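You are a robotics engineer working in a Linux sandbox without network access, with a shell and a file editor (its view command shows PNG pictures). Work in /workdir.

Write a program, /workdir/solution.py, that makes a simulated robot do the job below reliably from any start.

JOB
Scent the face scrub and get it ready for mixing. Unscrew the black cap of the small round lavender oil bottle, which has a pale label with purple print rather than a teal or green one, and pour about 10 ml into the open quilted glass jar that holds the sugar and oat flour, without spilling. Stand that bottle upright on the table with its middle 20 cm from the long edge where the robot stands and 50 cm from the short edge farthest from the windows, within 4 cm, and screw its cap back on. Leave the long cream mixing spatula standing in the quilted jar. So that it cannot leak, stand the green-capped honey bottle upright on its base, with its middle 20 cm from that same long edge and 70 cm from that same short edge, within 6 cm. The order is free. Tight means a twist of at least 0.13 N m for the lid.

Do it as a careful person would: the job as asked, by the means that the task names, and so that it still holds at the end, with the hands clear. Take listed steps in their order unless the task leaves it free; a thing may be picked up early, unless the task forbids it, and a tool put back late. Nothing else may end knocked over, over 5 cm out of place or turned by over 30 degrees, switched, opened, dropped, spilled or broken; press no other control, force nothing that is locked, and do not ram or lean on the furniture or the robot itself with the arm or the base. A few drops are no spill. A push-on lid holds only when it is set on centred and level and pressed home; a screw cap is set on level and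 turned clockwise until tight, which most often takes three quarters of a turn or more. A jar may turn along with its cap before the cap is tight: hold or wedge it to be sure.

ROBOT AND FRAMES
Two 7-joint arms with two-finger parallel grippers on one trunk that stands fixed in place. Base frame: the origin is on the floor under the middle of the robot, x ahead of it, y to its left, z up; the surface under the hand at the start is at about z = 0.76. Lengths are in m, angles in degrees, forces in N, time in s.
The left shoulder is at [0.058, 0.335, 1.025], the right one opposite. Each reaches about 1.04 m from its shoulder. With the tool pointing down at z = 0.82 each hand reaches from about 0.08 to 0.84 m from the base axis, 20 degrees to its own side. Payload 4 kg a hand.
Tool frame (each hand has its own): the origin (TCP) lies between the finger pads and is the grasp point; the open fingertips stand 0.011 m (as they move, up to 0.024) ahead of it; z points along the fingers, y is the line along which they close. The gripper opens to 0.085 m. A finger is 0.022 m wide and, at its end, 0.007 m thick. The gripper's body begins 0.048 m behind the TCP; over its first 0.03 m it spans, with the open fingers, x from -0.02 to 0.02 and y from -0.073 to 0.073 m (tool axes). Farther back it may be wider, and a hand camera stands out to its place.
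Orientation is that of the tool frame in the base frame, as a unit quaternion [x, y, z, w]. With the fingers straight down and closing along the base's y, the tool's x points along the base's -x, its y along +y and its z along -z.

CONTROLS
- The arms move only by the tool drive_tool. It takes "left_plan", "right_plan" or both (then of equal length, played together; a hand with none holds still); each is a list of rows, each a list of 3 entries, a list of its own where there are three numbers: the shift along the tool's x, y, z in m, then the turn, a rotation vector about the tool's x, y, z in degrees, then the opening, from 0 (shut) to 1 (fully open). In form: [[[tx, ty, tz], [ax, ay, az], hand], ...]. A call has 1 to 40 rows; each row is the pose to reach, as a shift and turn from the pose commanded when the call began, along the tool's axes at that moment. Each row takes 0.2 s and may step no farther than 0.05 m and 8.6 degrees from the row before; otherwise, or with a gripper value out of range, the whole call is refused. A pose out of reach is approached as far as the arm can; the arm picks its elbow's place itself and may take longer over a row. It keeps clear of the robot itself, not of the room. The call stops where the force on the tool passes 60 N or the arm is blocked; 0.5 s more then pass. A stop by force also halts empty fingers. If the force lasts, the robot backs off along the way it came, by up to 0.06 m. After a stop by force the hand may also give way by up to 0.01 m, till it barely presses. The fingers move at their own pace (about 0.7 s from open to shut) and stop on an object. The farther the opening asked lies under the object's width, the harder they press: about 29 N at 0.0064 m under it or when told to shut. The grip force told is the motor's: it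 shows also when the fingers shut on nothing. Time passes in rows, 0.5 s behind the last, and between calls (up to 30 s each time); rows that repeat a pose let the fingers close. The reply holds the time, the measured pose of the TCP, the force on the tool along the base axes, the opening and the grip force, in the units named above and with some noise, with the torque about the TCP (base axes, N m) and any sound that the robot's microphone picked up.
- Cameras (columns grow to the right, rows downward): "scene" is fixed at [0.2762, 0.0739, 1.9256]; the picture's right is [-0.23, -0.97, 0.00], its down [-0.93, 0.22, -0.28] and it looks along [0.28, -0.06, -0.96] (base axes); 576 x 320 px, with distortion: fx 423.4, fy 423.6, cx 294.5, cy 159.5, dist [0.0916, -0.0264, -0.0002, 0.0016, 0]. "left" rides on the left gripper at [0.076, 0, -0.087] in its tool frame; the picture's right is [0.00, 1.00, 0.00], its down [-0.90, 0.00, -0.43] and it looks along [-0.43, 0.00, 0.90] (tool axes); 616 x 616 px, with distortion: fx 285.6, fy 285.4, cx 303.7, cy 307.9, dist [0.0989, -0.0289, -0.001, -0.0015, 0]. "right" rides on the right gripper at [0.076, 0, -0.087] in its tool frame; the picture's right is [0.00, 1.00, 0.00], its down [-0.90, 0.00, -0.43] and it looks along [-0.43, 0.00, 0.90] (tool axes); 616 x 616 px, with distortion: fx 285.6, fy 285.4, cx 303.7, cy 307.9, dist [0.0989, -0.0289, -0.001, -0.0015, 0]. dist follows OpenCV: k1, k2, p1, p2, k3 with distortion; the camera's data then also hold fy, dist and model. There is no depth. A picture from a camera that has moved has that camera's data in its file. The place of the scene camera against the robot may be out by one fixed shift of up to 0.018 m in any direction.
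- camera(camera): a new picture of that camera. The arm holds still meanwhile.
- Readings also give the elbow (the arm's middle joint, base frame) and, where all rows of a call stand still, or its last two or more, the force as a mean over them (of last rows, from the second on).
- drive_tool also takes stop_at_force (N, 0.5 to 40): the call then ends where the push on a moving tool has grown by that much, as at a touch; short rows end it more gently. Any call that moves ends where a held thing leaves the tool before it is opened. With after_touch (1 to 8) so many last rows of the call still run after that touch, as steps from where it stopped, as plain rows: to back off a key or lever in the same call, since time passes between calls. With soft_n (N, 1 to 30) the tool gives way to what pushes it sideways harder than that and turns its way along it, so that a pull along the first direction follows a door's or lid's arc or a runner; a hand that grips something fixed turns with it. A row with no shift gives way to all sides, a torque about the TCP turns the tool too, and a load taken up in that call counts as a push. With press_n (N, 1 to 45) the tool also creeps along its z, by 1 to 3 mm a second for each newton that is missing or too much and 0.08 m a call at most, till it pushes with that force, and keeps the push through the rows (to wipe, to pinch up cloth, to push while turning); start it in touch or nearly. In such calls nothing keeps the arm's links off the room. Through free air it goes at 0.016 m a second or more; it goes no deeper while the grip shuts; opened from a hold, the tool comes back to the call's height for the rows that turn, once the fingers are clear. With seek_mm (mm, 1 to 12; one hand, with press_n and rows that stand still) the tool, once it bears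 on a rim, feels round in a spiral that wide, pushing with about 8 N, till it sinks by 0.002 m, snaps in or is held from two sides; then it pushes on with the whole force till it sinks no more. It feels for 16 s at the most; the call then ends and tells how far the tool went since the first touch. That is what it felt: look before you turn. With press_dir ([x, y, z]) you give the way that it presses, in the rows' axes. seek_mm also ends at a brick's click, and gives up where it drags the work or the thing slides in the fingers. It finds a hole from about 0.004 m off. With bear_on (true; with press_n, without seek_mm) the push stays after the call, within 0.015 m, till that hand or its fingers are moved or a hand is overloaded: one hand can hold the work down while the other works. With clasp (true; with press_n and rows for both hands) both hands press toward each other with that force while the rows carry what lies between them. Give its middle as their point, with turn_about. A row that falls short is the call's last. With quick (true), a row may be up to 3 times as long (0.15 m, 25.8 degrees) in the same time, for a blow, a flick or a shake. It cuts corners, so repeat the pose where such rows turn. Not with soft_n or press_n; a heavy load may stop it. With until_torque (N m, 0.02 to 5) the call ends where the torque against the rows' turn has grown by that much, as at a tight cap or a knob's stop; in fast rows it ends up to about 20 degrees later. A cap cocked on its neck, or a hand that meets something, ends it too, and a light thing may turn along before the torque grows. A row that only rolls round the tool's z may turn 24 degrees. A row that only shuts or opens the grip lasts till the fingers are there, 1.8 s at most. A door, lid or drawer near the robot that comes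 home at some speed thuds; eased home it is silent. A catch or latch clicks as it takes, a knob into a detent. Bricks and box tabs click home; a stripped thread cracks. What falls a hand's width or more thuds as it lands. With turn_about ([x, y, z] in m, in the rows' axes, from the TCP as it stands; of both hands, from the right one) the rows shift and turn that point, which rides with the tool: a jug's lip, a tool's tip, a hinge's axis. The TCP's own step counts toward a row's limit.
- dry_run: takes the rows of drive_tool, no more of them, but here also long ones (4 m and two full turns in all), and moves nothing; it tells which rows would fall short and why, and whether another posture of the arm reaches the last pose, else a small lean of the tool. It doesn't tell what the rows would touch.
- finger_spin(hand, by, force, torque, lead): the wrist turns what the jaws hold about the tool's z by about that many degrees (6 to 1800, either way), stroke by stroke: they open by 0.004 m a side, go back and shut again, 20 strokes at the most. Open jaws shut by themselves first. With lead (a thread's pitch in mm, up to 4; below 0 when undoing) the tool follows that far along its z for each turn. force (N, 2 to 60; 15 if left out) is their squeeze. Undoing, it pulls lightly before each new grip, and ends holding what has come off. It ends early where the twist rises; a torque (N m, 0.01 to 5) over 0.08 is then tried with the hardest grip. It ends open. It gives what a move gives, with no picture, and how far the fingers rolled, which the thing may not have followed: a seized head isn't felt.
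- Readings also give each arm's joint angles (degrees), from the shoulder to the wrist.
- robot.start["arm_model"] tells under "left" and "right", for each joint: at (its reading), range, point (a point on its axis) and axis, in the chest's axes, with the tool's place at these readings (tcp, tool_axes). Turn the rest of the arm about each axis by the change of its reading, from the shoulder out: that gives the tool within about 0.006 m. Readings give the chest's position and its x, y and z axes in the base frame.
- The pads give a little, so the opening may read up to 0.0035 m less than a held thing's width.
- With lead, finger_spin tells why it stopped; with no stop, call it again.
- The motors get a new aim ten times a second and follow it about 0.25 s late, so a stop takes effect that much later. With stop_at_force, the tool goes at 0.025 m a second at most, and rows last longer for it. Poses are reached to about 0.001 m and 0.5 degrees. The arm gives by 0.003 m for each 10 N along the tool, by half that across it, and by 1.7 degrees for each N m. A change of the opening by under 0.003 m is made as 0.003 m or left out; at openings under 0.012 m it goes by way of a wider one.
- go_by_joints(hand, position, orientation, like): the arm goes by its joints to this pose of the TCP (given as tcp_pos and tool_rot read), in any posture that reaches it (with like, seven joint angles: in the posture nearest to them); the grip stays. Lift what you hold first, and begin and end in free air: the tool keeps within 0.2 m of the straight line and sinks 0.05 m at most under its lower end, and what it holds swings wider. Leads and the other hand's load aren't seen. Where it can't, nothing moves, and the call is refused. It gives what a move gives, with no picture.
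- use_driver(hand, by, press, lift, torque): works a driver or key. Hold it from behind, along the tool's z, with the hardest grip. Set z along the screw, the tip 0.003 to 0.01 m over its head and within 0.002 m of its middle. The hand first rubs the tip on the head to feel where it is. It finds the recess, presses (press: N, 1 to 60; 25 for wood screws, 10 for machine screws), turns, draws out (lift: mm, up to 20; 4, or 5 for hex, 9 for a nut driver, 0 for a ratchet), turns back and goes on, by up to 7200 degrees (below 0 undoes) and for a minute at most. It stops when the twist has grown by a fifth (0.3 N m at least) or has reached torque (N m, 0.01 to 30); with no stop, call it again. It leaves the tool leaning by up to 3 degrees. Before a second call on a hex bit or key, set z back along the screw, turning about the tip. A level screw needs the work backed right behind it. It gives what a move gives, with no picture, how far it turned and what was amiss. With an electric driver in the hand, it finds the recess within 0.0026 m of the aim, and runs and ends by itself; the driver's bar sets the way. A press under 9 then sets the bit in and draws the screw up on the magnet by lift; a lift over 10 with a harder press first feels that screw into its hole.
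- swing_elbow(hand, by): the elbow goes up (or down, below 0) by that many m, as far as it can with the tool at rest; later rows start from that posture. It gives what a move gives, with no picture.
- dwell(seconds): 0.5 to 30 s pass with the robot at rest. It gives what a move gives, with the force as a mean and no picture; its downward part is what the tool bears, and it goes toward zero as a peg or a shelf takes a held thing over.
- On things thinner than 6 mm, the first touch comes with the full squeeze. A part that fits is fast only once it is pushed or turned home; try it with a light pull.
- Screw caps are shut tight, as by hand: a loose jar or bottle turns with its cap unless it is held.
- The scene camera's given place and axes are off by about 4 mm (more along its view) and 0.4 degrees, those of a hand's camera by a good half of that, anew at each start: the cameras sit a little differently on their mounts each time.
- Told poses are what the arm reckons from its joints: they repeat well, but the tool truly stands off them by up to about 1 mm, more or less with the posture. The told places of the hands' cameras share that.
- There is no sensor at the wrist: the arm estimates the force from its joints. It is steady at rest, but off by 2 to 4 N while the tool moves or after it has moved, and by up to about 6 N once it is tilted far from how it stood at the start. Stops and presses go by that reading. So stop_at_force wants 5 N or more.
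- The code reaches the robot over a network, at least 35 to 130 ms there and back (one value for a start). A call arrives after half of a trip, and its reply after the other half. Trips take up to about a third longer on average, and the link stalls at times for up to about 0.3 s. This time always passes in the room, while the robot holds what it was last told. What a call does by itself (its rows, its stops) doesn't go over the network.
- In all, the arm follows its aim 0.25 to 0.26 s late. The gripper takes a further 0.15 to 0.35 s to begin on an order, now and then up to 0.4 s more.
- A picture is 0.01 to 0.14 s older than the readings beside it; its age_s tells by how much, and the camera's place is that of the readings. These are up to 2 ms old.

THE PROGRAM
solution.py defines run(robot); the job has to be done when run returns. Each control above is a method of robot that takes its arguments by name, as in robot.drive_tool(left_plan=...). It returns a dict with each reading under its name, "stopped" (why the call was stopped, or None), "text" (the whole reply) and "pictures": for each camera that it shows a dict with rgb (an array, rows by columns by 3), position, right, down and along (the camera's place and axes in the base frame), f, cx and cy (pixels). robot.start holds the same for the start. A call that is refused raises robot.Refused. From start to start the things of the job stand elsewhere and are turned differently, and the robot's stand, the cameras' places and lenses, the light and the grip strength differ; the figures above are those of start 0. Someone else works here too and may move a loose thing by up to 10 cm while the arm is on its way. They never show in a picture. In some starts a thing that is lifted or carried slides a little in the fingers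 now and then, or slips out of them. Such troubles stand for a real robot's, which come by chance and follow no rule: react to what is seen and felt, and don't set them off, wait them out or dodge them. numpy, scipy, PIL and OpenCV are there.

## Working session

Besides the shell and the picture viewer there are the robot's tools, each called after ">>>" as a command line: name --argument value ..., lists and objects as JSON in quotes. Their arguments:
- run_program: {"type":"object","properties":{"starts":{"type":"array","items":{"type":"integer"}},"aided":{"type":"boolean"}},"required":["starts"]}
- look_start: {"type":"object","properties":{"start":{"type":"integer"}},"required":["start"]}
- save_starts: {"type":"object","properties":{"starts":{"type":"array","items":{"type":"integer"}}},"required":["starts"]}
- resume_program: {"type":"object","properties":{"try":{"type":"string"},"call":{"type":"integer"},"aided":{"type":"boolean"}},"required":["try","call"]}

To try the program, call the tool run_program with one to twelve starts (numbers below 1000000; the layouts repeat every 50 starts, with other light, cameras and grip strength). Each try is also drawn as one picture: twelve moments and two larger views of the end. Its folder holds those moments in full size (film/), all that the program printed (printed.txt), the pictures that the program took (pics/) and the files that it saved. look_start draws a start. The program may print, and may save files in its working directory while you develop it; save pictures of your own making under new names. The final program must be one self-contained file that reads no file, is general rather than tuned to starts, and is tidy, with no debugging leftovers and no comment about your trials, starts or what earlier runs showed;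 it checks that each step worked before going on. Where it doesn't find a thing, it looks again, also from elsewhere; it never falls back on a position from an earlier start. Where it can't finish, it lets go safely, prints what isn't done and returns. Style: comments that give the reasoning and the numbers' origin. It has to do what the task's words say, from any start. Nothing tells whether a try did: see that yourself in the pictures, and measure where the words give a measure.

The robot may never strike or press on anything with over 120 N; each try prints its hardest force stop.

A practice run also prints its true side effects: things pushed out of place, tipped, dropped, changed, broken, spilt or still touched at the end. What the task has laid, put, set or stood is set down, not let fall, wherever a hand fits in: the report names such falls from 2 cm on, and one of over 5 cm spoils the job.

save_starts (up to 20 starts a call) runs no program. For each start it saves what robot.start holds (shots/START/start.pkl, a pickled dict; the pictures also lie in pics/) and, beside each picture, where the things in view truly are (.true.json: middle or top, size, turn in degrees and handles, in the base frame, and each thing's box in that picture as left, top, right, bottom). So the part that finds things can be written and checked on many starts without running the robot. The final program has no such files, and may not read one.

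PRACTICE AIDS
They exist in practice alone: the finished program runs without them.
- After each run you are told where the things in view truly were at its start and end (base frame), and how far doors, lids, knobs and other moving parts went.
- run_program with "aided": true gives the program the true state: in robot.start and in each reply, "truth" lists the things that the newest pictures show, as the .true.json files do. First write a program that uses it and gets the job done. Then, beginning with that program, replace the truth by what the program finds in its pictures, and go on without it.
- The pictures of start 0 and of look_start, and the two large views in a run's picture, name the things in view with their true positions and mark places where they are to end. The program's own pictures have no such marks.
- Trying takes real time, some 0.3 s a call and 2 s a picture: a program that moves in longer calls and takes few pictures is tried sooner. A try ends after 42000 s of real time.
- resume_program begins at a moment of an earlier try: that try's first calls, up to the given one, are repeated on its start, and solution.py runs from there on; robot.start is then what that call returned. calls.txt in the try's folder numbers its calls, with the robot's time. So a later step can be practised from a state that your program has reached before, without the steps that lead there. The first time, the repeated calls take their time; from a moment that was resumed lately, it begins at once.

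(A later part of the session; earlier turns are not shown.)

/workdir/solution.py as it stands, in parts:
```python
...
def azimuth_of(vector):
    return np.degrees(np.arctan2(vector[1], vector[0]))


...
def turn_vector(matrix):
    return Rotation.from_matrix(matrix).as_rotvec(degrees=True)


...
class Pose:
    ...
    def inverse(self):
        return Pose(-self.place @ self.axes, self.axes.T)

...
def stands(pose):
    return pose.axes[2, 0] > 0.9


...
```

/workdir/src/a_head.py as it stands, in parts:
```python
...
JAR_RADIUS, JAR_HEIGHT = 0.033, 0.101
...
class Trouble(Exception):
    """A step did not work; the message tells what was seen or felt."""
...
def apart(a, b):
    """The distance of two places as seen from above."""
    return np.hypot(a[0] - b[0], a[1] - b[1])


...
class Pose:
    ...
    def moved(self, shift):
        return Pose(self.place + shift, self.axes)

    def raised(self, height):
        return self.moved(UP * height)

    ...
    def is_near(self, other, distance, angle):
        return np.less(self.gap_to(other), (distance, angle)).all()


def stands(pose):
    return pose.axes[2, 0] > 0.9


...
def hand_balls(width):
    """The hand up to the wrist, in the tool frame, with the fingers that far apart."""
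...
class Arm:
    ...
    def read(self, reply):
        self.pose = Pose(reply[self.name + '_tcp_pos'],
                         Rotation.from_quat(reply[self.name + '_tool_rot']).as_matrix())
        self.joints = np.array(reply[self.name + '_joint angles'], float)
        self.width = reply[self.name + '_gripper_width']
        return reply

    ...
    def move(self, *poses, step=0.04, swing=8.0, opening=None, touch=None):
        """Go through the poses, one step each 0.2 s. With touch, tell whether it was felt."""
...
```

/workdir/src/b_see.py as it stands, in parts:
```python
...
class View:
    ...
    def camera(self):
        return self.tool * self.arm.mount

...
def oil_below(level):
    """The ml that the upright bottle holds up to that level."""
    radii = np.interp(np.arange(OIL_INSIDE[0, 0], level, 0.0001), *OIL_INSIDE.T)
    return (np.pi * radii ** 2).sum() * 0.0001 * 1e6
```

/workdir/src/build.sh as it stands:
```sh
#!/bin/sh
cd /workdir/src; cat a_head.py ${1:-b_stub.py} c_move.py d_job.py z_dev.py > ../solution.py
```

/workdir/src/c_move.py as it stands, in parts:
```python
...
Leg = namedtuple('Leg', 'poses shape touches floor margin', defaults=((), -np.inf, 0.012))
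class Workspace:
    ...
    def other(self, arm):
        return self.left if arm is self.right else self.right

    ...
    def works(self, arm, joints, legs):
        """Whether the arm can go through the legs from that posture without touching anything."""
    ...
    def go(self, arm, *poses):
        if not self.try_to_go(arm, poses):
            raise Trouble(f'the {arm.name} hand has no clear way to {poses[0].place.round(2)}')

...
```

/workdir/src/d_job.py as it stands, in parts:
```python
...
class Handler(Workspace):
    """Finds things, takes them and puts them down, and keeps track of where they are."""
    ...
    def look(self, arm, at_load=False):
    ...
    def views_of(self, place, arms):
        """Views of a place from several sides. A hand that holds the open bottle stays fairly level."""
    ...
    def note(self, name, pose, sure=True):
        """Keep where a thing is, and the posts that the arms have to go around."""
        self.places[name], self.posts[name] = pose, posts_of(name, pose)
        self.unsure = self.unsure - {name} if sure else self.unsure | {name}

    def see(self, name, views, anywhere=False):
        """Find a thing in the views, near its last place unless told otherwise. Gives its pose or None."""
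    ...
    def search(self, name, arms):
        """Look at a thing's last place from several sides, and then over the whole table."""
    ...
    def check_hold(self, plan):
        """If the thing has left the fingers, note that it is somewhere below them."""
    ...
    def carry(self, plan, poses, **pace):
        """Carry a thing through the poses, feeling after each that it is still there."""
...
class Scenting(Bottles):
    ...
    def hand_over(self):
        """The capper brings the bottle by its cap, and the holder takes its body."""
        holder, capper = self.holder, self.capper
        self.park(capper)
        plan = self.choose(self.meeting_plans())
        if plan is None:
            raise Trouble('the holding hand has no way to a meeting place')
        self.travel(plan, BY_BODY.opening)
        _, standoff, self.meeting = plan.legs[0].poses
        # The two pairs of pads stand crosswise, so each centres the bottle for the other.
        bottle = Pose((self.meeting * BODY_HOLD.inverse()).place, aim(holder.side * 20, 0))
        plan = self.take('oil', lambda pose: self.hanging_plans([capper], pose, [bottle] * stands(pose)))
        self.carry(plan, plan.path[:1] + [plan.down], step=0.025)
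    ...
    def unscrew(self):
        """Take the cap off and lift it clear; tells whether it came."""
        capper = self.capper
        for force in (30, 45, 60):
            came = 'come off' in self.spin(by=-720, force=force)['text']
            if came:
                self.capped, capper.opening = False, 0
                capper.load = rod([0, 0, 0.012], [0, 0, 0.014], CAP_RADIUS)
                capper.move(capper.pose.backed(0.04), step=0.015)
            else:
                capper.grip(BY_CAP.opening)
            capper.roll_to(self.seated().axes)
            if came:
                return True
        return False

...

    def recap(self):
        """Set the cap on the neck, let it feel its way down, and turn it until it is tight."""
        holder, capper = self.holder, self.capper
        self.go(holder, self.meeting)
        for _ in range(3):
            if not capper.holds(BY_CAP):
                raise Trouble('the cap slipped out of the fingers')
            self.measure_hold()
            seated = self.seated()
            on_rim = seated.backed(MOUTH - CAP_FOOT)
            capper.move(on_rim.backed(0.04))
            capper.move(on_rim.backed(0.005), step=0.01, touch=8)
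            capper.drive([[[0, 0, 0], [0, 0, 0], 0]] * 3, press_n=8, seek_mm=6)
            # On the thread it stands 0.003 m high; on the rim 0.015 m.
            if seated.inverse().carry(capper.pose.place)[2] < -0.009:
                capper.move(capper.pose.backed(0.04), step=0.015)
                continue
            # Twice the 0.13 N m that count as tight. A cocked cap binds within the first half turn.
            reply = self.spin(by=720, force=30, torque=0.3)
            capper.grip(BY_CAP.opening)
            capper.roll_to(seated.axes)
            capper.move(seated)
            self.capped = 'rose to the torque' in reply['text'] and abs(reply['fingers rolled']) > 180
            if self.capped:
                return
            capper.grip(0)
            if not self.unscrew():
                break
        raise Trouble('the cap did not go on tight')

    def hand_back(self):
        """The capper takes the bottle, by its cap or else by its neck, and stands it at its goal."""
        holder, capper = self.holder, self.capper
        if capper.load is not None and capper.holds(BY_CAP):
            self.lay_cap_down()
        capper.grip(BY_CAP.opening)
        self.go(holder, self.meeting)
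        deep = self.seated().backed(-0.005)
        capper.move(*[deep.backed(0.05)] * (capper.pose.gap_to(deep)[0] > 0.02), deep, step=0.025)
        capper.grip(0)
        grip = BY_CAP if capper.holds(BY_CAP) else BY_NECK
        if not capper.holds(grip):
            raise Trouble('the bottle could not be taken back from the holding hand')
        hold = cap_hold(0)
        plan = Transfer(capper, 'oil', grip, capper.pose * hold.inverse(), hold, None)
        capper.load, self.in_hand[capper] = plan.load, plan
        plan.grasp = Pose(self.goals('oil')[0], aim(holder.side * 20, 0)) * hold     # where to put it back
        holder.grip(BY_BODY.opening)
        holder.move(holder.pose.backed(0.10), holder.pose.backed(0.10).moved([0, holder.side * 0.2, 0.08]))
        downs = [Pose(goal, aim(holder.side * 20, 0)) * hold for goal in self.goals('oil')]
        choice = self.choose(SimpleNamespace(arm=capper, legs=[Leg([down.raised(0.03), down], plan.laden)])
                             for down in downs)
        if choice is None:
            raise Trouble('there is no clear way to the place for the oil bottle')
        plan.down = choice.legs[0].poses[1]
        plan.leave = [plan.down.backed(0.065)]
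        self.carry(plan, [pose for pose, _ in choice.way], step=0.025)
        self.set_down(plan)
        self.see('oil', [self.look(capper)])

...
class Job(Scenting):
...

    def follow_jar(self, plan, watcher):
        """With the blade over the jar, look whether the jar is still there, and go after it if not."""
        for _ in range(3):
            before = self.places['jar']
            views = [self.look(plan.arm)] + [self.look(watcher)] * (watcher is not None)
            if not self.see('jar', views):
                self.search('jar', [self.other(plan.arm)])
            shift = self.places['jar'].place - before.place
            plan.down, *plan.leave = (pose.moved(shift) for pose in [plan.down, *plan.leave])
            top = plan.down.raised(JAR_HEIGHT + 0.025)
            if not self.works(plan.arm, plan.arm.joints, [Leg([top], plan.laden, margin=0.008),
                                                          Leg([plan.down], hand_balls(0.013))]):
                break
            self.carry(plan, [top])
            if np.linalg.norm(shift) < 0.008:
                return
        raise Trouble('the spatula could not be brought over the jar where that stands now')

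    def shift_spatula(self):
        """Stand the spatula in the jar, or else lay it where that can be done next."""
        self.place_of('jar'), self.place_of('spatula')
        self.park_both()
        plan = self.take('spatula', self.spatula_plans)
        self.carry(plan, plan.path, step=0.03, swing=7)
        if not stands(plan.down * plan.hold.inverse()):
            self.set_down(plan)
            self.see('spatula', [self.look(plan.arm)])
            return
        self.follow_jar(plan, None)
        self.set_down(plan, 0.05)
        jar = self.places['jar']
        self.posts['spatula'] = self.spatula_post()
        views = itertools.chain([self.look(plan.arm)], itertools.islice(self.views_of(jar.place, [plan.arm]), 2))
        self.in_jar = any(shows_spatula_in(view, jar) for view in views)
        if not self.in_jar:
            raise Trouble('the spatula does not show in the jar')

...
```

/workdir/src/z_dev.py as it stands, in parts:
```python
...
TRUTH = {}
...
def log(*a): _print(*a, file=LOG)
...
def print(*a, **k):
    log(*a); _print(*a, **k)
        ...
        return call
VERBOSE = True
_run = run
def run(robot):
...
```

```bash
cd /workdir; sed -i 's/    return pose.axes\[2, 0\] > 0.9$/    return bool(pose.axes[2, 0] > 0.9)/' src/a_head.py; sed -i 's/\[deep.backed(0.05)\] \* (capper.pose.gap_to(deep)\[0\] > 0.02)/[deep.backed(0.05)] * (not capper.pose.is_near(deep, 0.02, 10))/' src/d_job.py; (timeout 550 python dev/fake.py $(seq 0 19) > v/f1.txt &  timeout 550 python dev/fake.py $(seq 20 39) > v/f2.txt; wait); cat v/f1.txt v/f2.txt | cut -c1-300
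```

```text
0 t192 j2 cpu1 o:l,14,0,0.55,0.15,0.76 AttributeError("'NoneType' object has no attribute 'name'") look:575<follow_jar:1225<shift_spatula:1249<work:1324<run:1337<one:52
1 t203 j3 cpu1 o:l,7,0,0.55,0.25,0.76 AttributeError("'NoneType' object has no attribute 'name'") look:575<follow_jar:1225<shift_spatula:1249<work:1324<run:1337<one:52
2 t197 j3 cpu1 o:l,0,0,0.5,0.2,0.76 AttributeError("'NoneType' object has no attribute 'name'") look:575<follow_jar:1225<shift_spatula:1249<work:1324<run:1337<one:52
3 t198 j3 cpu1 o:l,0,0,0.5,0.2,0.76 AttributeError("'NoneType' object has no attribute 'name'") look:575<follow_jar:1225<shift_spatula:1249<work:1324<run:1337<one:52
4 t201 j4 cpu1 o:l,0,0,0.5,0.2,0.76 AttributeError("'NoneType' object has no attribute 'name'") look:575<follow_jar:1225<shift_spatula:1249<work:1324<run:1337<one:52
5 t197 j3 cpu1 o:l,14,0,0.55,0.25,0.76 AttributeError("'NoneType' object has no attribute 'name'") look:575<follow_jar:1225<shift_spatula:1249<work:1324<run:1337<one:52
6 t196 j3 cpu1 o:l,0,0,0.5,0.2,0.76 AttributeError("'NoneType' object has no attribute 'name'") look:575<follow_jar:1225<shift_spatula:1249<work:1324<run:1337<one:52
7 t190 j2 cpu1 o:l,0,0,0.45,0.15,0.76 AttributeError("'NoneType' object has no attribute 'name'") look:575<follow_jar:1225<shift_spatula:1249<work:1324<run:1337<one:52
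8 t200 j3 cpu1 o:l,14,0,0.55,0.25,0.76 AttributeError("'NoneType' object has no attribute 'name'") look:575<follow_jar:1225<shift_spatula:1249<work:1324<run:1337<one:52
9 t220 j3 cpu2 o:l,0,0,0.5,0.2,0.76 s:r,0,0,0,0,1.05,0 AttributeError("'NoneType' object has no attribute 'name'") look:575<follow_jar:1225<shift_spatula:1249<work:1324<run:1337<one:52
10 t206 j4 cpu1 o:l,0,0,0.5,0.15,0.76 AttributeError("'NoneType' object has no attribute 'name'") look:575<follow_jar:1225<shift_spatula:1249<work:1324<run:1337<one:52
11 t193 j2 cpu1 o:l,0,0,0.5,0.15,0.76 AttributeError("'NoneType' object has no attribute 'name'") look:575<follow_jar:1225<shift_spatula:1249<work:1324<run:1337<one:52
12 t195 j3 cpu1 o:l,0,0,0.45,0.2,0.76 AttributeError("'NoneType' object has no attribute 'name'") look:575<follow_jar:1225<shift_spatula:1249<work:1324<run:1337<one:52
13 t197 j3 cpu1 o:l,0,0,0.5,0.25,0.76 AttributeError("'NoneType' object has no attribute 'name'") look:575<follow_jar:1225<shift_spatula:1249<work:1324<run:1337<one:52
14 t191 j2 cpu1 o:l,0,0,0.5,0.2,0.76 AttributeError("'NoneType' object has no attribute 'name'") look:575<follow_jar:1225<shift_spatula:1249<work:1324<run:1337<one:52
15 t198 j3 cpu1 o:l,0,0,0.5,0.25,0.76 AttributeError("'NoneType' object has no attribute 'name'") look:575<follow_jar:1225<shift_spatula:1249<work:1324<run:1337<one:52
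16 t213 j2 cpu2 o:l,0,0,0.5,0.15,0.76 h:l,F,-12,0.015,0,55,-0.04 AttributeError("'NoneType' object has no attribute 'name'") look:575<follow_jar:1225<shift_spatula:1249<work:1324<run:1337<one:52
17 t212 j2 cpu2 o:l,0,0,0.45,0.25,0.76 s:r,0,-15,0,-0.035,0.88,0 AttributeError("'NoneType' object has no attribute 'name'") look:575<follow_jar:1225<shift_spatula:1249<work:1324<run:1337<one:52
18 t196 j3 cpu1 o:l,0,0,0.5,0.25,0.76 AttributeError("'NoneType' object has no attribute 'name'") look:575<follow_jar:1225<shift_spatula:1249<work:1324<run:1337<one:52
19 t193 j2 cpu1 o:l,0,0,0.5,0.2,0.76 AttributeError("'NoneType' object has no attribute 'name'") look:575<follow_jar:1225<shift_spatula:1249<work:1324<run:1337<one:52
20 t191 j2 cpu1 o:l,0,0,0.5,0.2,0.76 AttributeError("'NoneType' object has no attribute 'name'") look:575<follow_jar:1225<shift_spatula:1249<work:1324<run:1337<one:52
21 t214 j2 cpu3 o:l,14,0,0.55,0.2,0.76 s:r,0,0,0,0,1.05,0 AttributeError("'NoneType' object has no attribute 'name'") look:575<follow_jar:1225<shift_spatula:1249<work:1324<run:1337<one:52
22 t194 j3 cpu2 o:l,0,0,0.45,0.2,0.76 AttributeError("'NoneType' object has no attribute 'name'") look:575<follow_jar:1225<shift_spatula:1249<work:1324<run:1337<one:52
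23 t192 j2 cpu2 o:l,0,0,0.5,0.25,0.76 AttributeError("'NoneType' object has no attribute 'name'") look:575<follow_jar:1225<shift_spatula:1249<work:1324<run:1337<one:52
24 t195 j3 cpu1 o:l,14,0,0.55,0.25,0.76 AttributeError("'NoneType' object has no attribute 'name'") look:575<follow_jar:1225<shift_spatula:1249<work:1324<run:1337<one:52
25 t200 j3 cpu1 o:l,14,0,0.55,0.2,0.76 AttributeError("'NoneType' object has no attribute 'name'") look:575<follow_jar:1225<shift_spatula:1249<work:1324<run:1337<one:52
26 t198 j4 cpu1 o:l,0,0,0.45,0.15,0.76 AttributeError("'NoneType' object has no attribute 'name'") look:575<follow_jar:1225<shift_spatula:1249<work:1324<run:1337<one:52
27 t195 j3 cpu1 o:l,0,0,0.5,0.15,0.76 AttributeError("'NoneType' object has no attribute 'name'") look:575<follow_jar:1225<shift_spatula:1249<work:1324<run:1337<one:52
28 t192 j2 cpu1 o:l,0,0,0.5,0.25,0.76 AttributeError("'NoneType' object has no attribute 'name'") look:575<follow_jar:1225<shift_spatula:1249<work:1324<run:1337<one:52
29 t214 j3 cpu15 o:l,0,0,0.5,0.2,0.76 h:r,F,0,0,-8,55,0 AttributeError("'NoneType' object has no attribute 'name'") look:575<follow_jar:1225<shift_spatula:1249<work:1324<run:1337<one:52
30 t197 j3 cpu2 o:l,0,0,0.45,0.2,0.76 AttributeError("'NoneType' object has no attribute 'name'") look:575<follow_jar:1225<shift_spatula:1249<work:1324<run:1337<one:52
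31 t219 j3 cpu2 o:l,0,0,0.5,0.2,0.76 h:l,F,-12,0.015,0,55,-0.04 AttributeError("'NoneType' object has no attribute 'name'") look:575<follow_jar:1225<shift_spatula:1249<work:1324<run:1337<one:52
32 t216 j2 cpu2 o:l,0,0,0.5,0.2,0.76 h:l,F,-12,0.015,0,55,-0.04 AttributeError("'NoneType' object has no attribute 'name'") look:575<follow_jar:1225<shift_spatula:1249<work:1324<run:1337<one:52
33 t218 j3 cpu2 o:l,14,0,0.55,0.25,0.76 s:r,0,0,0,0,0.88,0 AttributeError("'NoneType' object has no attribute 'name'") look:575<follow_jar:1225<shift_spatula:1249<work:1324<run:1337<one:52
34 t189 j2 cpu2 o:l,0,0,0.45,0.2,0.76 AttributeError("'NoneType' object has no attribute 'name'") look:575<follow_jar:1225<shift_spatula:1249<work:1324<run:1337<one:52
35 t197 j3 cpu1 o:l,0,0,0.5,0.2,0.76 AttributeError("'NoneType' object has no attribute 'name'") look:575<follow_jar:1225<shift_spatula:1249<work:1324<run:1337<one:52
36 t225 j3 cpu4 o:l,14,0,0.55,0.2,0.76 s:r,0,-42,180,0,0.88,0 AttributeError("'NoneType' object has no attribute 'name'") look:575<follow_jar:1225<shift_spatula:1249<work:1324<run:1337<one:52
37 t193 j2 cpu1 o:l,0,0,0.5,0.2,0.76 AttributeError("'NoneType' object has no attribute 'name'") look:575<follow_jar:1225<shift_spatula:1249<work:1324<run:1337<one:52
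38 t199 j3 cpu1 o:l,0,0,0.5,0.2,0.76 AttributeError("'NoneType' object has no attribute 'name'") look:575<follow_jar:1225<shift_spatula:1249<work:1324<run:1337<one:52
39 t196 j3 cpu1 o:l,0,0,0.5,0.15,0.76 AttributeError("'NoneType' object has no attribute 'name'") look:575<follow_jar:1225<shift_spatula:1249<work:1324<run:1337<one:52
```

```bash
cd /workdir; cat > dev/ed.py <<'EOF'
def edit(path,*pairs):
    path='/workdir/src/'+path; s=open(path).read()
    for a,b in pairs:
        assert s.count(a)==1,(s.count(a),a)
        s=s.replace(a,b)
    open(path,'w').write(s)
def between(path,a,b,new):
    path='/workdir/src/'+path; s=open(path).read(); assert s.count(a)==1,a; i=s.index(a); j=s.index(b,i) if b else len(s)
    open(path,'w').write(s[:i]+new+s[j:])
EOF
python - <<'EOF'
from dev.ed import *
between('d_job.py','    def follow_jar','    def shift_spatula','''    def follow_jar(self, plan):
        """Let the other hand see where the jar is now, and aim the plan there. Tells whether it has moved."""
        watcher, before = self.other(plan.arm), self.places['jar']
        if not self.see('jar', [self.look(watcher)]):
            self.search('jar', [watcher])
        if apart(self.places['jar'].place, before.place) < 0.012:
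            self.note('jar', before)        # the closer views before were the better ones
            return False
        shift = self.places['jar'].place - before.place
        plan.down, *plan.leave = (pose.moved(shift) for pose in [plan.down, *plan.leave])
        return True

    def lower_into_jar(self, plan):
        """The hand hides the jar from its own camera, so the other hand watches until the blade is inside."""
        arm = plan.arm
        next(self.views_of(self.places['jar'].place, [self.other(arm)]), None)
        for _ in range(4):
            if not self.follow_jar(plan):
                arm.move(plan.down.raised(0.05), step=0.005, touch=6)
                self.check_hold(plan)
                if not self.follow_jar(plan):
                    return
            top = plan.down.raised(JAR_HEIGHT + 0.025)
            rise = arm.pose.raised(top.place[2] - arm.pose.place[2])
            if not self.works(arm, arm.joints, [Leg([rise, top, plan.down, *plan.leave], hand_balls(0.034), margin=0.008)]):
                self.carry(plan, [rise])
                break
            self.carry(plan, [rise, top], step=0.02)
        raise Trouble('the spatula could not be brought over the jar where that stands now')

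''')
edit('d_job.py',("self.follow_jar(plan, None)","self.lower_into_jar(plan)"))
EOF
python dev/fake.py 0
```

```text
0 t285 j4 cpu2 o:l,14,0,0.55,0.15,0.76 s:r,0,8,40 h:r,F,0,0,-15,55,0 h:l,T,0,0,20,-55,0 Trying to pour 10 ml of the lavender oil into the jar: the right hand has no clear way to [0.52 0.08 0.9 ].
```

```bash
cd /workdir; python - <<'EOF'
from dev.ed import *
edit('d_job.py',("""        holder, capper = self.holder, self.capper
        self.go(holder, self.meeting)
        for _ in range(3):""","""        capper = self.capper
        self.meet()
        for _ in range(3):"""),
("""        self.go(holder, self.meeting)
        deep""","""        self.meet()
        deep"""),
("""    def recap(self):""","""    def meet(self):
        if not self.holder.pose.is_near(self.meeting, 0.02, 5):
            self.go(self.holder, self.meeting)

    def recap(self):"""))
EOF
cat > dev/ff.sh <<'EOF'
#!/bin/sh
cd /workdir; (timeout 570 python dev/fake.py $(seq 0 2 39) > v/f1.txt &  timeout 570 python dev/fake.py $(seq 1 2 39) > v/f2.txt; wait); sort -n v/f1.txt v/f2.txt | cut -c1-${1:-200}
EOF
chmod +x dev/ff.sh; dev/ff.sh
```

```text
0 t274 j4 cpu2 o: s:r,0,15,40 h:r,F,0,0,-15,55,0 h:l,T,0,0,20,-55,0 ok
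1 t276 j3 cpu1 o: s:r,0,15,0 h:l,F,0,0,-8,55,0 h:r,T,0,0,20,55,0 ok
2 t264 j3 cpu1 o: s:r,0,15,0 h:r,F,0,0,-8,55,0 h:r,T,0,0,20,55,0 ok
3 t265 j3 cpu1 o: s:r,0,15,0 h:r,F,0,0,-8,55,0 h:r,T,0,0,20,55,0 ok
4 t267 j4 cpu1 o: s:r,0,15,0 h:r,F,0,0,-8,55,0 h:r,T,0,0,20,55,0 ok
5 t279 j4 cpu2 o: s:r,0,8,0 h:l,F,0,0,-8,55,0 h:r,T,0,0,20,55,0 ok
6 t262 j3 cpu1 o: s:r,0,15,0 h:r,F,0,0,-8,55,0 h:r,T,0,0,20,55,0 ok
7 t262 j3 cpu1 o: s:r,0,15,0 h:r,F,0,0,0,55,0 h:r,T,0,0,20,55,0 ok
8 t275 j3 cpu1 o: s:r,0,15,0 h:l,F,0,0,-8,55,0 h:r,T,0,0,20,55,0 ok
9 t302 j5 cpu3 o: s:r,0,0,0,0,1.05,0 s:r,0,15,40 h:r,F,0,0,-8,-40,0 h:r,T,0,0,20,-70,0 ok
10 t280 j5 cpu1 o: s:r,0,15,40 h:r,F,0,0,-8,55,0 h:r,T,0,0,20,55,0 ok
11 t260 j2 cpu2 o: s:r,12,15,0 h:r,F,0,0,-8,55,0 h:r,T,0,0,20,55,0 ok
12 t277 j4 cpu1 o: s:r,0,15,0 h:l,F,0,0,0,55,0 h:r,T,0,0,20,55,0 ok
13 t284 j5 cpu1 o: s:r,0,15,0 h:l,F,0,0,0,55,0 h:r,T,0,0,20,55,0 ok
14 t265 j3 cpu1 o: s:r,0,15,0 h:r,F,0,0,-8,55,0 h:r,T,0,0,20,55,0 ok
15 t286 j5 cpu1 o: s:r,0,15,0 h:l,F,0,0,0,55,0 h:r,T,0,0,20,55,0 ok
16 t277 j4 cpu2 o: h:l,F,-12,0.015,0,55,-0.04 s:r,0,15,0 h:r,T,0,0,20,55,0 ok
17 t292 j3 cpu2 o: s:r,0,-15,0,-0.035,0.88,0 s:r,0,15,0 h:l,F,0,0,0,55,0 h:r,T,0,0,20,55,0 ok
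18 t284 j5 cpu1 o: s:r,0,15,0 h:l,F,0,0,0,55,0 h:r,T,0,0,20,55,0 ok
19 t269 j3 cpu1 o: s:r,0,15,0 h:r,F,0,0,-8,55,0 h:r,T,0,0,20,55,0 ok
20 t258 j2 cpu1 o: s:r,0,15,0 h:r,F,0,0,-8,55,0 h:r,T,0,0,20,55,0 ok
21 t285 j3 cpu4 o: s:r,0,0,0,0,1.05,0 s:r,0,15,40 h:l,F,-12,0,0,-70,0 h:l,T,0,0,20,-55,0 ok
22 t267 j4 cpu3 o: s:r,0,15,0 h:r,F,0,0,0,55,0 h:r,T,0,0,20,55,0 ok
23 t268 j4 cpu3 o: s:l,0,15,-20 h:l,F,0,0,0,-55,0 h:l,T,0,0.015,30,-55,0 ok
24 t275 j4 cpu1 o: s:r,0,15,0 h:l,F,0,0,-8,55,0 h:r,T,0,0,20,55,0 ok
25 t268 j3 cpu1 o: s:r,0,15,0 h:r,F,0,0,-15,55,0 h:r,T,0,0,20,55,0 ok
26 t263 j4 cpu1 o: s:r,0,15,0 h:r,F,0,0,0,55,0 h:r,T,0,0,20,55,0 ok
27 t261 j3 cpu1 o: s:r,0,15,0 h:r,F,0,0,-8,55,0 h:r,T,0,0,20,55,0 ok
28 t279 j4 cpu1 o: s:r,0,15,0 h:l,F,0,0,0,55,0 h:r,T,0,0,20,55,0 ok
29 t260 j3 cpu15 o: h:r,F,0,0,-8,55,0 s:r,0,15,0 h:r,T,0,0,20,55,0 ok
30 t265 j3 cpu3 o: s:r,0,15,0 h:r,F,0,0,0,55,0 h:r,T,0,0,20,55,0 ok
31 t284 j5 cpu2 o: h:l,F,-12,0.015,0,55,-0.04 s:r,0,15,0 h:r,T,0,0,20,55,0 ok
32 t282 j4 cpu2 o: h:l,F,-12,0.015,0,55,-0.04 s:r,0,15,0 h:r,T,0,0,20,55,0 ok
33 t291 j3 cpu2 o: s:r,0,0,0,0,0.88,0 s:r,0,15,0 h:l,F,0,0,-8,55,0 h:r,T,0,0,20,55,0 ok
34 t263 j3 cpu3 o: s:r,0,8,0 h:r,F,0,0,0,55,0 h:r,T,0,0,20,55,0 ok
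35 t264 j3 cpu1 o: s:r,0,15,0 h:r,F,0,0,-8,55,0 h:r,T,0,0,20,55,0 ok
36 t299 j4 cpu6 o: s:r,0,-42,180,0,0.88,0 s:r,0,15,0 h:r,F,0,0,-15,55,0 h:r,T,0,0,20,55,0 ok
37 t266 j3 cpu1 o: s:r,0,15,0 h:r,F,0,0,-8,55,0 h:r,T,0,0,20,55,0 ok
38 t273 j4 cpu1 o: s:r,0,15,0 h:r,F,0,0,-8,55,0 h:r,T,0,0,20,55,0 ok
39 t261 j3 cpu1 o: s:r,0,15,0 h:r,F,0,0,-8,55,0 h:r,T,0,0,20,55,0 ok
```

```bash
cd /workdir; python - <<'EOF'
from dev.ed import *
edit('z_dev.py',("VERBOSE = True\n","""NAMES = {'oil': 'lavender oil bottle', 'jar': 'quilted glass jar', 'spatula': 'mixing spatula', 'honey': 'honey bottle'}
MID = {'oil': 0.04, 'jar': 0.0505, 'spatula': 0, 'honey': 0}
def _mm(v): return np.round(np.asarray(v) * 1000).astype(int).tolist()
def _wrap(name, show):
    f = globals()[name]
    def g(*a, **k):
        t = time.process_time(); r = f(*a, **k); log('   ', name.upper(), show(r, *a), '%.1fs' % (time.process_time() - t)); return r
    globals()[name] = g
def _find(r, name, views, *a):
    t = TRUTH.get(NAMES[name])
    return '%s n%d ' % (name, len(views)) + ('NONE' if r is None else '%s up%d' % (r.place.round(3).tolist(), stands(r)) + (' err%s' % _mm(r.carry([MID[name], 0, 0]) - t['centre']) if t else ''))
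def _fit(r, view, looks, tool, hold):
    t = TRUTH.get(NAMES['oil'])
    return looks.__name__ + (' NONE' if r is None else ' %s a%s' % (_mm(r.place), turn_vector(r.axes).round(1).tolist()) + (' err%s t%d' % (_mm(((tool * r.inverse()).carry([0.04, 0, 0]) - t['centre']) @ tool.axes), t['tilt']) if t else ''))
_wrap('find', _find); _wrap('fit_in_hand', _fit)
_wrap('find_corner', lambda r, *a: r and (r.place.round(3).tolist(), round(azimuth_of(r.axes[:, 0]), 1)))
_wrap('is_there', lambda r, n, *a: (n, bool(r))); _wrap('shows_spatula_in', lambda r, *a: r)
_wrap('oil_level', lambda r, *a: r and (round(r * 1000, 1), round(oil_below(r), 1)))
if 'Handler' in globals():
    _check = Handler.check_hold
    def check_hold(self, plan):
        if 'truth' in self.robot.start:
            self.robot.camera(camera=plan.arm.name); t = TRUTH.get(NAMES[plan.name]); P = plan.arm.pose * plan.hold.inverse()
            if t: log('    HELD', plan.name, _mm((t['centre'] - P.carry([MID[plan.name], 0, 0])) @ plan.arm.pose.axes), 'tilt', t['tilt'], 'nominal', round(np.degrees(np.arccos(P.axes[2, 0]))), 'w%.4f' % plan.arm.width)
        _check(self, plan)
    Handler.check_hold = check_hold
"""))
EOF
sed -i 's/${1:-b_stub.py}/b_see.py/' src/build.sh; src/build.sh; python -m pyflakes solution.py 2>&1 | head; python -c "import ast;ast.parse(open('solution.py').read())"
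```

```text
python3.13: No module named pyflakes
```

>>> run_program --starts '[0,1,2,9]' --aided true

```text
start 0: the program ran to its end; ended at 374 s after 171 calls; force stops 0; side effects: none; picture: runs/023_start0/film.png
truly, at the start (base frame, m): lavender oil bottle middle [0.785, 0.265, 0.8], turned -80.0 degrees; quilted glass jar middle [0.611, -0.207, 0.811], turned 60.0 degrees; mixing spatula middle [0.607, -0.317, 0.762], turned -173.0 degrees; honey bottle middle [0.766, -0.009, 0.788], turned -66.0 degrees
truly, at the end (base frame, m): lavender oil bottle middle [0.554, 0.152, 0.8], turned -97.0 degrees; quilted glass jar middle [0.611, -0.207, 0.811], turned 60.0 degrees; white table top [0.75, -0.05, 0.76], turned -90.0 degrees; mixing spatula middle [0.603, -0.21, 0.855], turned 23.0 degrees; honey bottle middle [0.555, -0.049, 0.849], turned -73.0 degrees; lid middle [0.665, 0.575, 0.834], turned -70.0 degrees; lid middle [0.554, 0.152, 0.835], turned 176.0 degrees; gift jar lid middle [0.705, 0.45, 0.811], turned -90.0 degrees; eucalyptus oil bottle middle [0.665, 0.575, 0.8], turned -70.0 degrees; honey flip lid middle [0.555, -0.049, 0.947], turned to -0.0 degrees (shut 0.0, open 165.0); small gift jar middle [0.705, 0.45, 0.788], turned -90.0 degrees; honey cap middle [0.555, -0.049, 0.934], turned -73.0 degrees; lid middle [0.75, 0.335, 0.834], turned -105.0 degrees; vanilla cap middle [0.71, 0.195, 0.858], turned -78.0 degrees
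truly, parts that move: honey flip lid turns from 0 (shut) to 165 (open) degrees: 0 at the start, 0 to 0 on the way, -0 at the end; kitchen scale tare button slides from 0 (shut) to 2 (open) mm: -0 at the start, -0 to -0 on the way, -0 at the end

start 1: the program ran to its end; ended at 345 s after 157 calls; force stops 0; side effects: none; picture: runs/023_start1/film.png
truly, at the start (base frame, m): lavender oil bottle middle [0.785, 0.365, 0.8], turned -80.0 degrees; quilted glass jar middle [0.94, 0.091, 0.811], turned 142.0 degrees; white table top [0.75, 0.05, 0.76], turned -90.0 degrees; mixing spatula middle [0.58, -0.157, 0.762], turned 87.0 degrees; honey bottle middle [0.766, 0.091, 0.788], turned -66.0 degrees; vanilla cap middle [0.71, 0.295, 0.858], turned -78.0 degrees; vanilla extract bottle middle [0.71, 0.295, 0.811], turned -78.0 degrees; large measuring spoon middle [0.765, -0.092, 0.769], turned 20.0 degrees; lid middle [0.75, 0.435, 0.834], turned -105.0 degrees
truly, at the end (base frame, m): lavender oil bottle middle [0.549, 0.248, 0.8], turned -97.0 degrees; quilted glass jar middle [0.94, 0.091, 0.811], turned 142.0 degrees; white table top [0.75, 0.05, 0.76], turned -90.0 degrees; mixing spatula middle [0.944, 0.09, 0.855], turned 120.0 degrees; honey bottle middle [0.547, 0.061, 0.849], turned 3.0 degrees; lid middle [0.549, 0.248, 0.835], turned 171.0 degrees; vanilla cap middle [0.71, 0.295, 0.858], turned -78.0 degrees; honey flip lid middle [0.547, 0.06, 0.947], turned to -0.0 degrees (shut 0.0, open 165.0); honey cap middle [0.547, 0.061, 0.934], turned 3.0 degrees; kitchen scale tare button middle [0.639, -0.58, 0.779], slid to -0.0 (shut 0.0, open 0.002); lid middle [0.75, 0.435, 0.834], turned -105.0 degrees; gift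 jar lid middle [0.705, 0.55, 0.811], turned -90.0 degrees; vanilla extract bottle middle [0.71, 0.295, 0.811], turned -78.0 degrees; lid middle [0.665, 0.675, 0.834], turned -70.0 degrees; small gift jar middle [0.705, 0.55, 0.788], turned -90.0 degrees
truly, parts that move: kitchen scale tare button slides from 0 (shut) to 2 (open) mm: -0 at the start, -0 to -0 on the way, -0 at the end; honey flip lid turns from 0 (shut) to 165 (open) degrees: 0 at the start, 0 to 0 on the way, -0 at the end

start 2: the program ran to its end; ended at 339 s after 158 calls; force stops 0; side effects: none; picture: runs/023_start2/film.png
truly, at the start (base frame, m): lavender oil bottle middle [0.735, 0.315, 0.8], turned -80.0 degrees; quilted glass jar middle [0.872, -0.099, 0.811], turned 82.0 degrees; mixing spatula middle [0.585, -0.169, 0.762], turned 95.0 degrees; honey bottle middle [0.716, 0.041, 0.788], turned -66.0 degrees; large measuring spoon middle [0.715, -0.142, 0.769], turned 20.0 degrees; lid middle [0.615, 0.625, 0.834], turned -70.0 degrees
truly, at the end (base frame, m): lavender oil bottle middle [0.503, 0.199, 0.8], turned -97.0 degrees; quilted glass jar middle [0.872, -0.099, 0.811], turned 82.0 degrees; white table top [0.7, 0.0, 0.76], turned -90.0 degrees; mixing spatula middle [0.871, -0.099, 0.856], turned -23.0 degrees; honey bottle middle [0.502, 0.0, 0.849], turned 2.0 degrees; lid middle [0.503, 0.199, 0.834], turned 173.0 degrees; gift jar lid middle [0.655, 0.5, 0.811], turned -90.0 degrees; vanilla cap middle [0.66, 0.245, 0.858], turned -78.0 degrees; lid middle [0.7, 0.385, 0.834], turned -105.0 degrees; lid middle [0.615, 0.625, 0.834], turned -70.0 degrees; small gift jar middle [0.655, 0.5, 0.788], turned -90.0 degrees; tea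 tree oil bottle middle [0.7, 0.385, 0.8], turned -105.0 degrees; kitchen scale tare button middle [0.589, -0.63, 0.779], slid to -0.0 (shut 0.0, open 0.002); vanilla extract bottle middle [0.66, 0.245, 0.811], turned -78.0 degrees; small measuring spoon middle [0.691, -0.399, 0.765], turned -2.0 degrees; kitchen scale middle [0.675, -0.575, 0.769], turned -90.0 degrees
truly, parts that move: honey flip lid turns from 0 (shut) to 165 (open) degrees: 0 at the start, 0 to 0 on the way, -0 at the end; kitchen scale tare button slides from 0 (shut) to 2 (open) mm: -0 at the start, -0 to -0 on the way, -0 at the end

start 9: the program ran to its end; ended at 385 s after 187 calls; force stops 0; side effects: none; picture: runs/023_start9/film.png
truly, at the start (base frame, m): lavender oil bottle middle [0.735, 0.315, 0.8], turned -80.0 degrees; quilted glass jar middle [0.519, -0.153, 0.811], turned -110.0 degrees; white table top [0.7, 0.0, 0.76], turned -90.0 degrees; mixing spatula middle [0.548, -0.311, 0.762], turned -70.0 degrees; honey bottle middle [0.716, 0.041, 0.788], turned -66.0 degrees; vanilla cap middle [0.66, 0.245, 0.858], turned -78.0 degrees; vanilla extract bottle middle [0.66, 0.245, 0.811], turned -78.0 degrees
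truly, at the end (base frame, m): lavender oil bottle middle [0.504, 0.201, 0.8], turned -97.0 degrees; quilted glass jar middle [0.519, -0.154, 0.811], turned -109.0 degrees; white table top [0.7, 0.0, 0.76], turned -90.0 degrees; mixing spatula middle [0.523, -0.151, 0.856], turned 134.0 degrees; honey bottle middle [0.504, 0.0, 0.849], turned -122.0 degrees; lid middle [0.504, 0.201, 0.835], turned 174.0 degrees; gift jar lid middle [0.655, 0.5, 0.811], turned -90.0 degrees; vanilla cap middle [0.66, 0.245, 0.858], turned -78.0 degrees; lid middle [0.7, 0.385, 0.834], turned -105.0 degrees; lid middle [0.615, 0.625, 0.834], turned -70.0 degrees; small gift jar middle [0.655, 0.5, 0.788], turned -90.0 degrees; tea tree oil bottle middle [0.7, 0.385, 0.8], turned -105.0 degrees; kitchen scale tare button middle [0.589, -0.63, 0.779], slid to -0.0 (shut 0.0, open 0.002); eucalyptus oil bottle middle [0.615, 0.625, 0.8], turned -70.0 degrees; vanilla extract bottle middle [0.66, 0.245, 0.811], turned -78.0 degrees; small measuring spoon middle [0.691, -0.399, 0.765], turned -2.0 degrees
truly, parts that move: honey flip lid turns from 0 (shut) to 165 (open) degrees: 0 at the start, 0 to 0 on the way, -0 at the end; kitchen scale tare button slides from 0 (shut) to 2 (open) mm: -0 at the start, -0 to -0 on the way, -0 at the end
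```

```bash
cd /workdir; for s in 0 1 2 9; do echo "== $s"; cat runs/023_start$s/printed.txt; done; grep -v "^#" runs/023_start2/log.txt | cut -c1-140; grep "finge\|seek\|sank" runs/023_start2/log.txt | cut -c1-330
```

```text
== 0
== 1
== 2
== 9
    FIND_CORNER ([0.304, 0.699, 0.76], np.float64(-0.2)) 0.4s
    FIND honey n4 [0.716, 0.041, 0.788] up0 err[0, 0, 0] 2.8s
    FIND jar n4 [0.873, -0.1, 0.76] up1 err[1, -1, -1] 1.2s
    FIND oil n4 [0.736, 0.314, 0.76] up1 err[1, -1, 0] 0.5s
    FIND spatula n4 [0.584, -0.169, 0.762] up0 err[-1, 0, 0] 1.1s
    FIND oil n1 [0.738, 0.314, 0.76] up1 err[3, -1, 0] 0.1s
    IS_THERE ('oil', True) 0.0s
    HELD oil [-3, 0, -1] tilt 1 nominal 0 w0.0232
    HELD oil [-4, 0, 0] tilt 1 nominal 0 w0.0232
    FIT_IN_HAND hanging_looks [80, 0, 3] a[-0.0, -90.5, 0.0] err[0, 1, -1] t1 0.1s
    HELD oil [-4, -1, 0] tilt 1 nominal 0 w0.0232
    FIT_IN_HAND hanging_looks [81, 0, 4] a[-0.0, -90.5, -0.0] err[0, 1, 1] t1 0.1s
    FIT_IN_HAND held_looks [17, 0, -6] a[0.0, 0.8, 0.0] err[-2, 1, 0] t1 0.1s
    FIT_IN_HAND held_looks [18, 0, -6] a[0.0, 0.8, 0.0] err[-2, 1, 0] t1 0.1s
    OIL_LEVEL (np.float64(49.0), np.float64(25.4)) 0.0s
    FIT_IN_HAND held_looks [17, 0, -6] a[-0.0, 0.6, -0.0] err[-1, 2, 1] t44 0.1s
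    FIND jar n1 [0.872, -0.1, 0.76] up1 err[0, -1, -1] 0.1s
    FIT_IN_HAND held_looks [18, 0, -6] a[-0.0, 0.2, -0.0] err[0, 2, 1] t56 0.1s
    FIND jar n1 [0.871, -0.1, 0.76] up1 err[-1, -1, -1] 0.1s
    FIT_IN_HAND held_looks [19, 0, -5] a[-0.0, 1.0, -0.0] err[-2, 1, -1] t0 0.1s
    OIL_LEVEL (np.float64(32.8), np.float64(16.4)) 0.0s
    FIT_IN_HAND held_looks [19, 0, -5] a[-0.0, 1.2, -0.0] err[-2, 1, 0] t0 0.1s
    HELD oil [0, 0, 0] tilt 0 nominal 0 w0.0232
    HELD oil [0, -1, 0] tilt 0 nominal 0 w0.0232
    HELD oil [0, 0, 0] tilt 0 nominal 0 w0.0232
    HELD oil [0, 0, 0] tilt 0 nominal 0 w0.0232
    FIND oil n1 [0.505, 0.197, 0.76] up1 err[2, -2, 0] 0.2s
    FIND spatula n1 [0.585, -0.171, 0.762] up0 err[0, -2, 0] 0.1s
    IS_THERE ('spatula', True) 0.0s
    HELD spatula [-1, 1, 2] tilt 0 nominal 90 w0.0137
    HELD spatula [-1, 1, 2] tilt 1 nominal 90 w0.0137
    HELD spatula [-1, 1, 1] tilt 0 nominal 90 w0.0137
    HELD spatula [0, 1, 2] tilt 90 nominal 0 w0.0137
    HELD spatula [0, 1, 2] tilt 90 nominal 0 w0.0137
    FIND jar n1 [0.874, -0.1, 0.76] up1 err[2, -1, -1] 0.2s
    HELD spatula [-1, 1, 1] tilt 90 nominal 0 w0.0137
    FIND jar n1 [0.874, -0.1, 0.76] up1 err[2, -1, -1] 0.2s
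    HELD spatula [0, 1, 2] tilt 91 nominal 1 w0.0137
    SHOWS_SPATULA_IN True 0.0s
    FIND honey n1 [0.716, 0.039, 0.788] up0 err[0, -2, 0] 0.3s
    IS_THERE ('honey', True) 0.0s
    HELD honey [1, 0, 0] tilt 90 nominal 90 w0.0733
    HELD honey [0, 0, 1] tilt 84 nominal 90 w0.0733
    HELD honey [0, 0, 1] tilt 85 nominal 91 w0.0737
    FIND honey n1 [0.502, -0.001, 0.788] up0 err[1, -1, 0] 0.3s
    FIND honey n1 [0.502, -0.001, 0.788] up0 err[1, -1, 0] 0.3s
    IS_THERE ('honey', True) 0.0s
    HELD honey [1, 0, 0] tilt 90 nominal 90 w0.0733
    HELD honey [1, 0, 0] tilt 90 nominal 90 w0.0733
    HELD honey [1, 0, 0] tilt 60 nominal 60 w0.0733
    HELD honey [1, 0, 0] tilt 30 nominal 30 w0.0733
    HELD honey [1, 0, 0] tilt 1 nominal 0 w0.0733
    HELD honey [1, 0, 1] tilt 1 nominal 0 w0.0733
    FIND honey n1 [0.503, 0.007, 0.849] up1 err[1, 7, 0] 0.3s
    FIND oil n2 [0.502, 0.197, 0.76] up1 err[-1, -2, 0] 0.6s
    FIND honey n2 [0.503, -0.001, 0.849] up1 err[1, -1, 0] 0.2s
#35 t97 finge l spin<unscrew<uncap<scent p[0.5201, 0.0804, 0.9795] w0.0232 F[1.5, 0.6, -1.2] q[57, 38, 52, 77, -29, 78, -176] fingers rolled: -371.0 | strokes: 4 | stopped: it has come off its thread and is still held
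#59 t182 finge l spin<recap<scent<work p[0.5194, 0.079, 0.9667] w0.0353 F[1.4, 0.4, -1.0] q[22, 34, -12, 75, 7, 72, 25] fingers rolled: 249.0 | strokes: 4 | stopped: the twist at the wrist rose to the torque asked for
```

View /workdir/runs/023_start2/film.png

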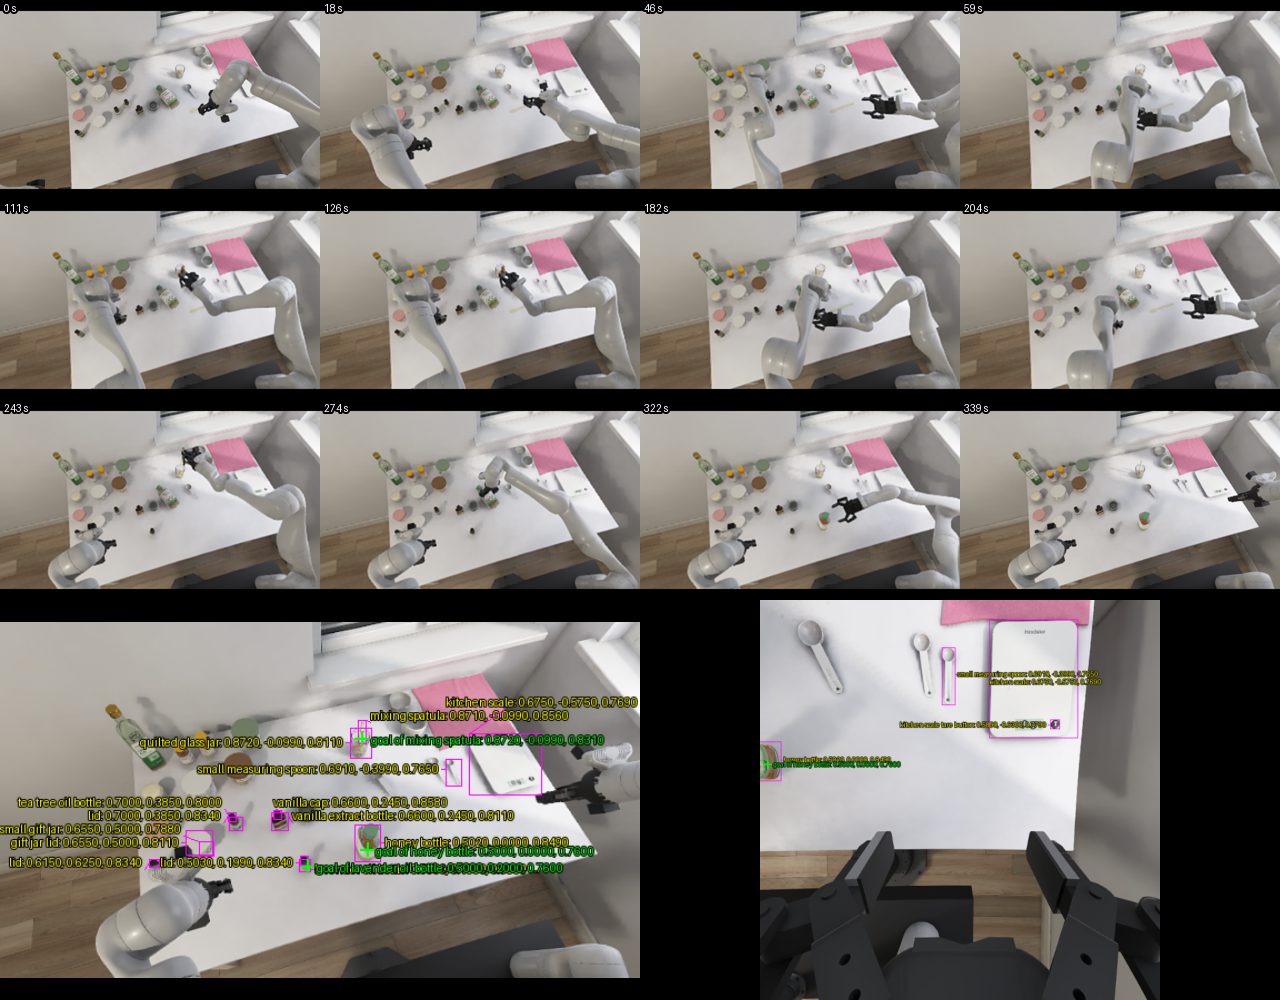

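```bash
cd /workdir; cat > dev/rep.py <<'EOF'
"""compact report of runs: only what is out of the ordinary"""
import sys,glob,re,os,ast
import numpy as np
for r in sorted(glob.glob('/workdir/runs/'+sys.argv[1]+'*'),key=lambda r:(r.split('_start')[0],int(r.split('start')[1]))):
    if not os.path.exists(r+'/log.txt'): print(r[14:],open(r+'/printed.txt').read()[:600]); continue
    out=[]; lv=[]; sp=[]; call=0; last={}; seen={}
    for l in open(r+'/log.txt'):
        l=l.rstrip().replace('np.float64','')
        if l.startswith('#'):
            call=int(l[1:].split()[0])
            if 'fingers rolled' in l: sp.append(re.search(r'rolled: (\S+)',l)[1][:-2]+('' if 'come off' in l or 'rose to the torque' in l else '!'+l[-60:]))
            elif re.search(r'left the|thud|crack|blocked|out of reach|sound|heard|slip',l): out.append('#%d %s'%(call,l.split('] ')[-1][:130]))
            continue
        t=l.strip()
        if t.startswith('OIL_LEVEL'): lv.append(re.findall(r'[\d.]+|None',t)[-2])
        elif t.startswith('HELD'):
            m=re.match(r'HELD (\w+) (\[.*?\]) tilt (\d+) nominal (\d+)',t); d=np.array(ast.literal_eval(m[2])); ti=int(m[3])
            dt=ti-int(m[4]) if m[1]!='spatula' else (90-abs(90-ti))-(90-abs(90-(90-int(m[4]))))
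            p=last.get(m[1],(np.zeros(3),0))
            if (np.abs(d-p[0]).max()>5 or abs(dt-p[1])>7) and (np.abs(d).max()>5 or abs(dt)>7): out.append('#%d held %s %s %+d° %s'%(call,m[1],d.tolist(),dt,t[-7:]))
            last[m[1]]=(d,dt)
        elif t.startswith('FIND '):
            e=re.search(r'err(\[.*?\])',t); n=t.split()[1]; p=re.search(r'n\d+ (\[.*?\])',t)
            if 'NONE' in t or e and np.abs(ast.literal_eval(e[1])).max()>7: out.append('#%d %s'%(call,t[5:-5]))
            if p and n=='jar':
                p=np.array(ast.literal_eval(p[1]))
                if n in seen and np.abs(p-seen[n]).max()>0.015: out.append('#%d jar moved %s'%(call,(p-seen[n]).round(3)[:2]))
                seen[n]=p
        elif t.startswith('FIT_IN'):
            e=re.search(r'err(\[.*?\])',t); h=re.search(r'looks (\[.*?\]) a(\[.*?\])',t)
            odd=h and 'held_looks' in t and (np.abs(np.array(ast.literal_eval(h[1]))-last.get('fit',[16,0,-5])).max()>4)
            if odd: last['fit']=ast.literal_eval(h[1])
            if 'NONE' in t or odd or e and np.abs(ast.literal_eval(e[1])).max()>3: out.append('#%d %s'%(call,t[12:-5]))
        elif t.startswith(('IS_THERE','SHOWS')):
            if 'False' in t: out.append('#%d %s'%(call,t[:-5]))
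        elif t.startswith('FIND_CORNER'):
            if 'None' in t: out.append('no corner')
        elif t: out.append('#%d >> %s'%(call,t[:260]))
    print(r[14:],'ml',*lv,'spin',*sp)
    for o in out[:int(os.environ.get('N',14))]: print('     ',o)
EOF
python dev/rep.py 023
```

```text
023_start0 ml 25.2 16.2 spin -371 249
      #135 IS_THERE ('honey', False)
      #142 IS_THERE ('honey', False)
      #158 honey n1 NONE
023_start1 ml 25.3 16.6 spin -371 264
023_start2 ml 25.4 16.4 spin -371 249
023_start9 ml 25.4 16.5 spin -391 249
      #174 honey n1 NONE
```

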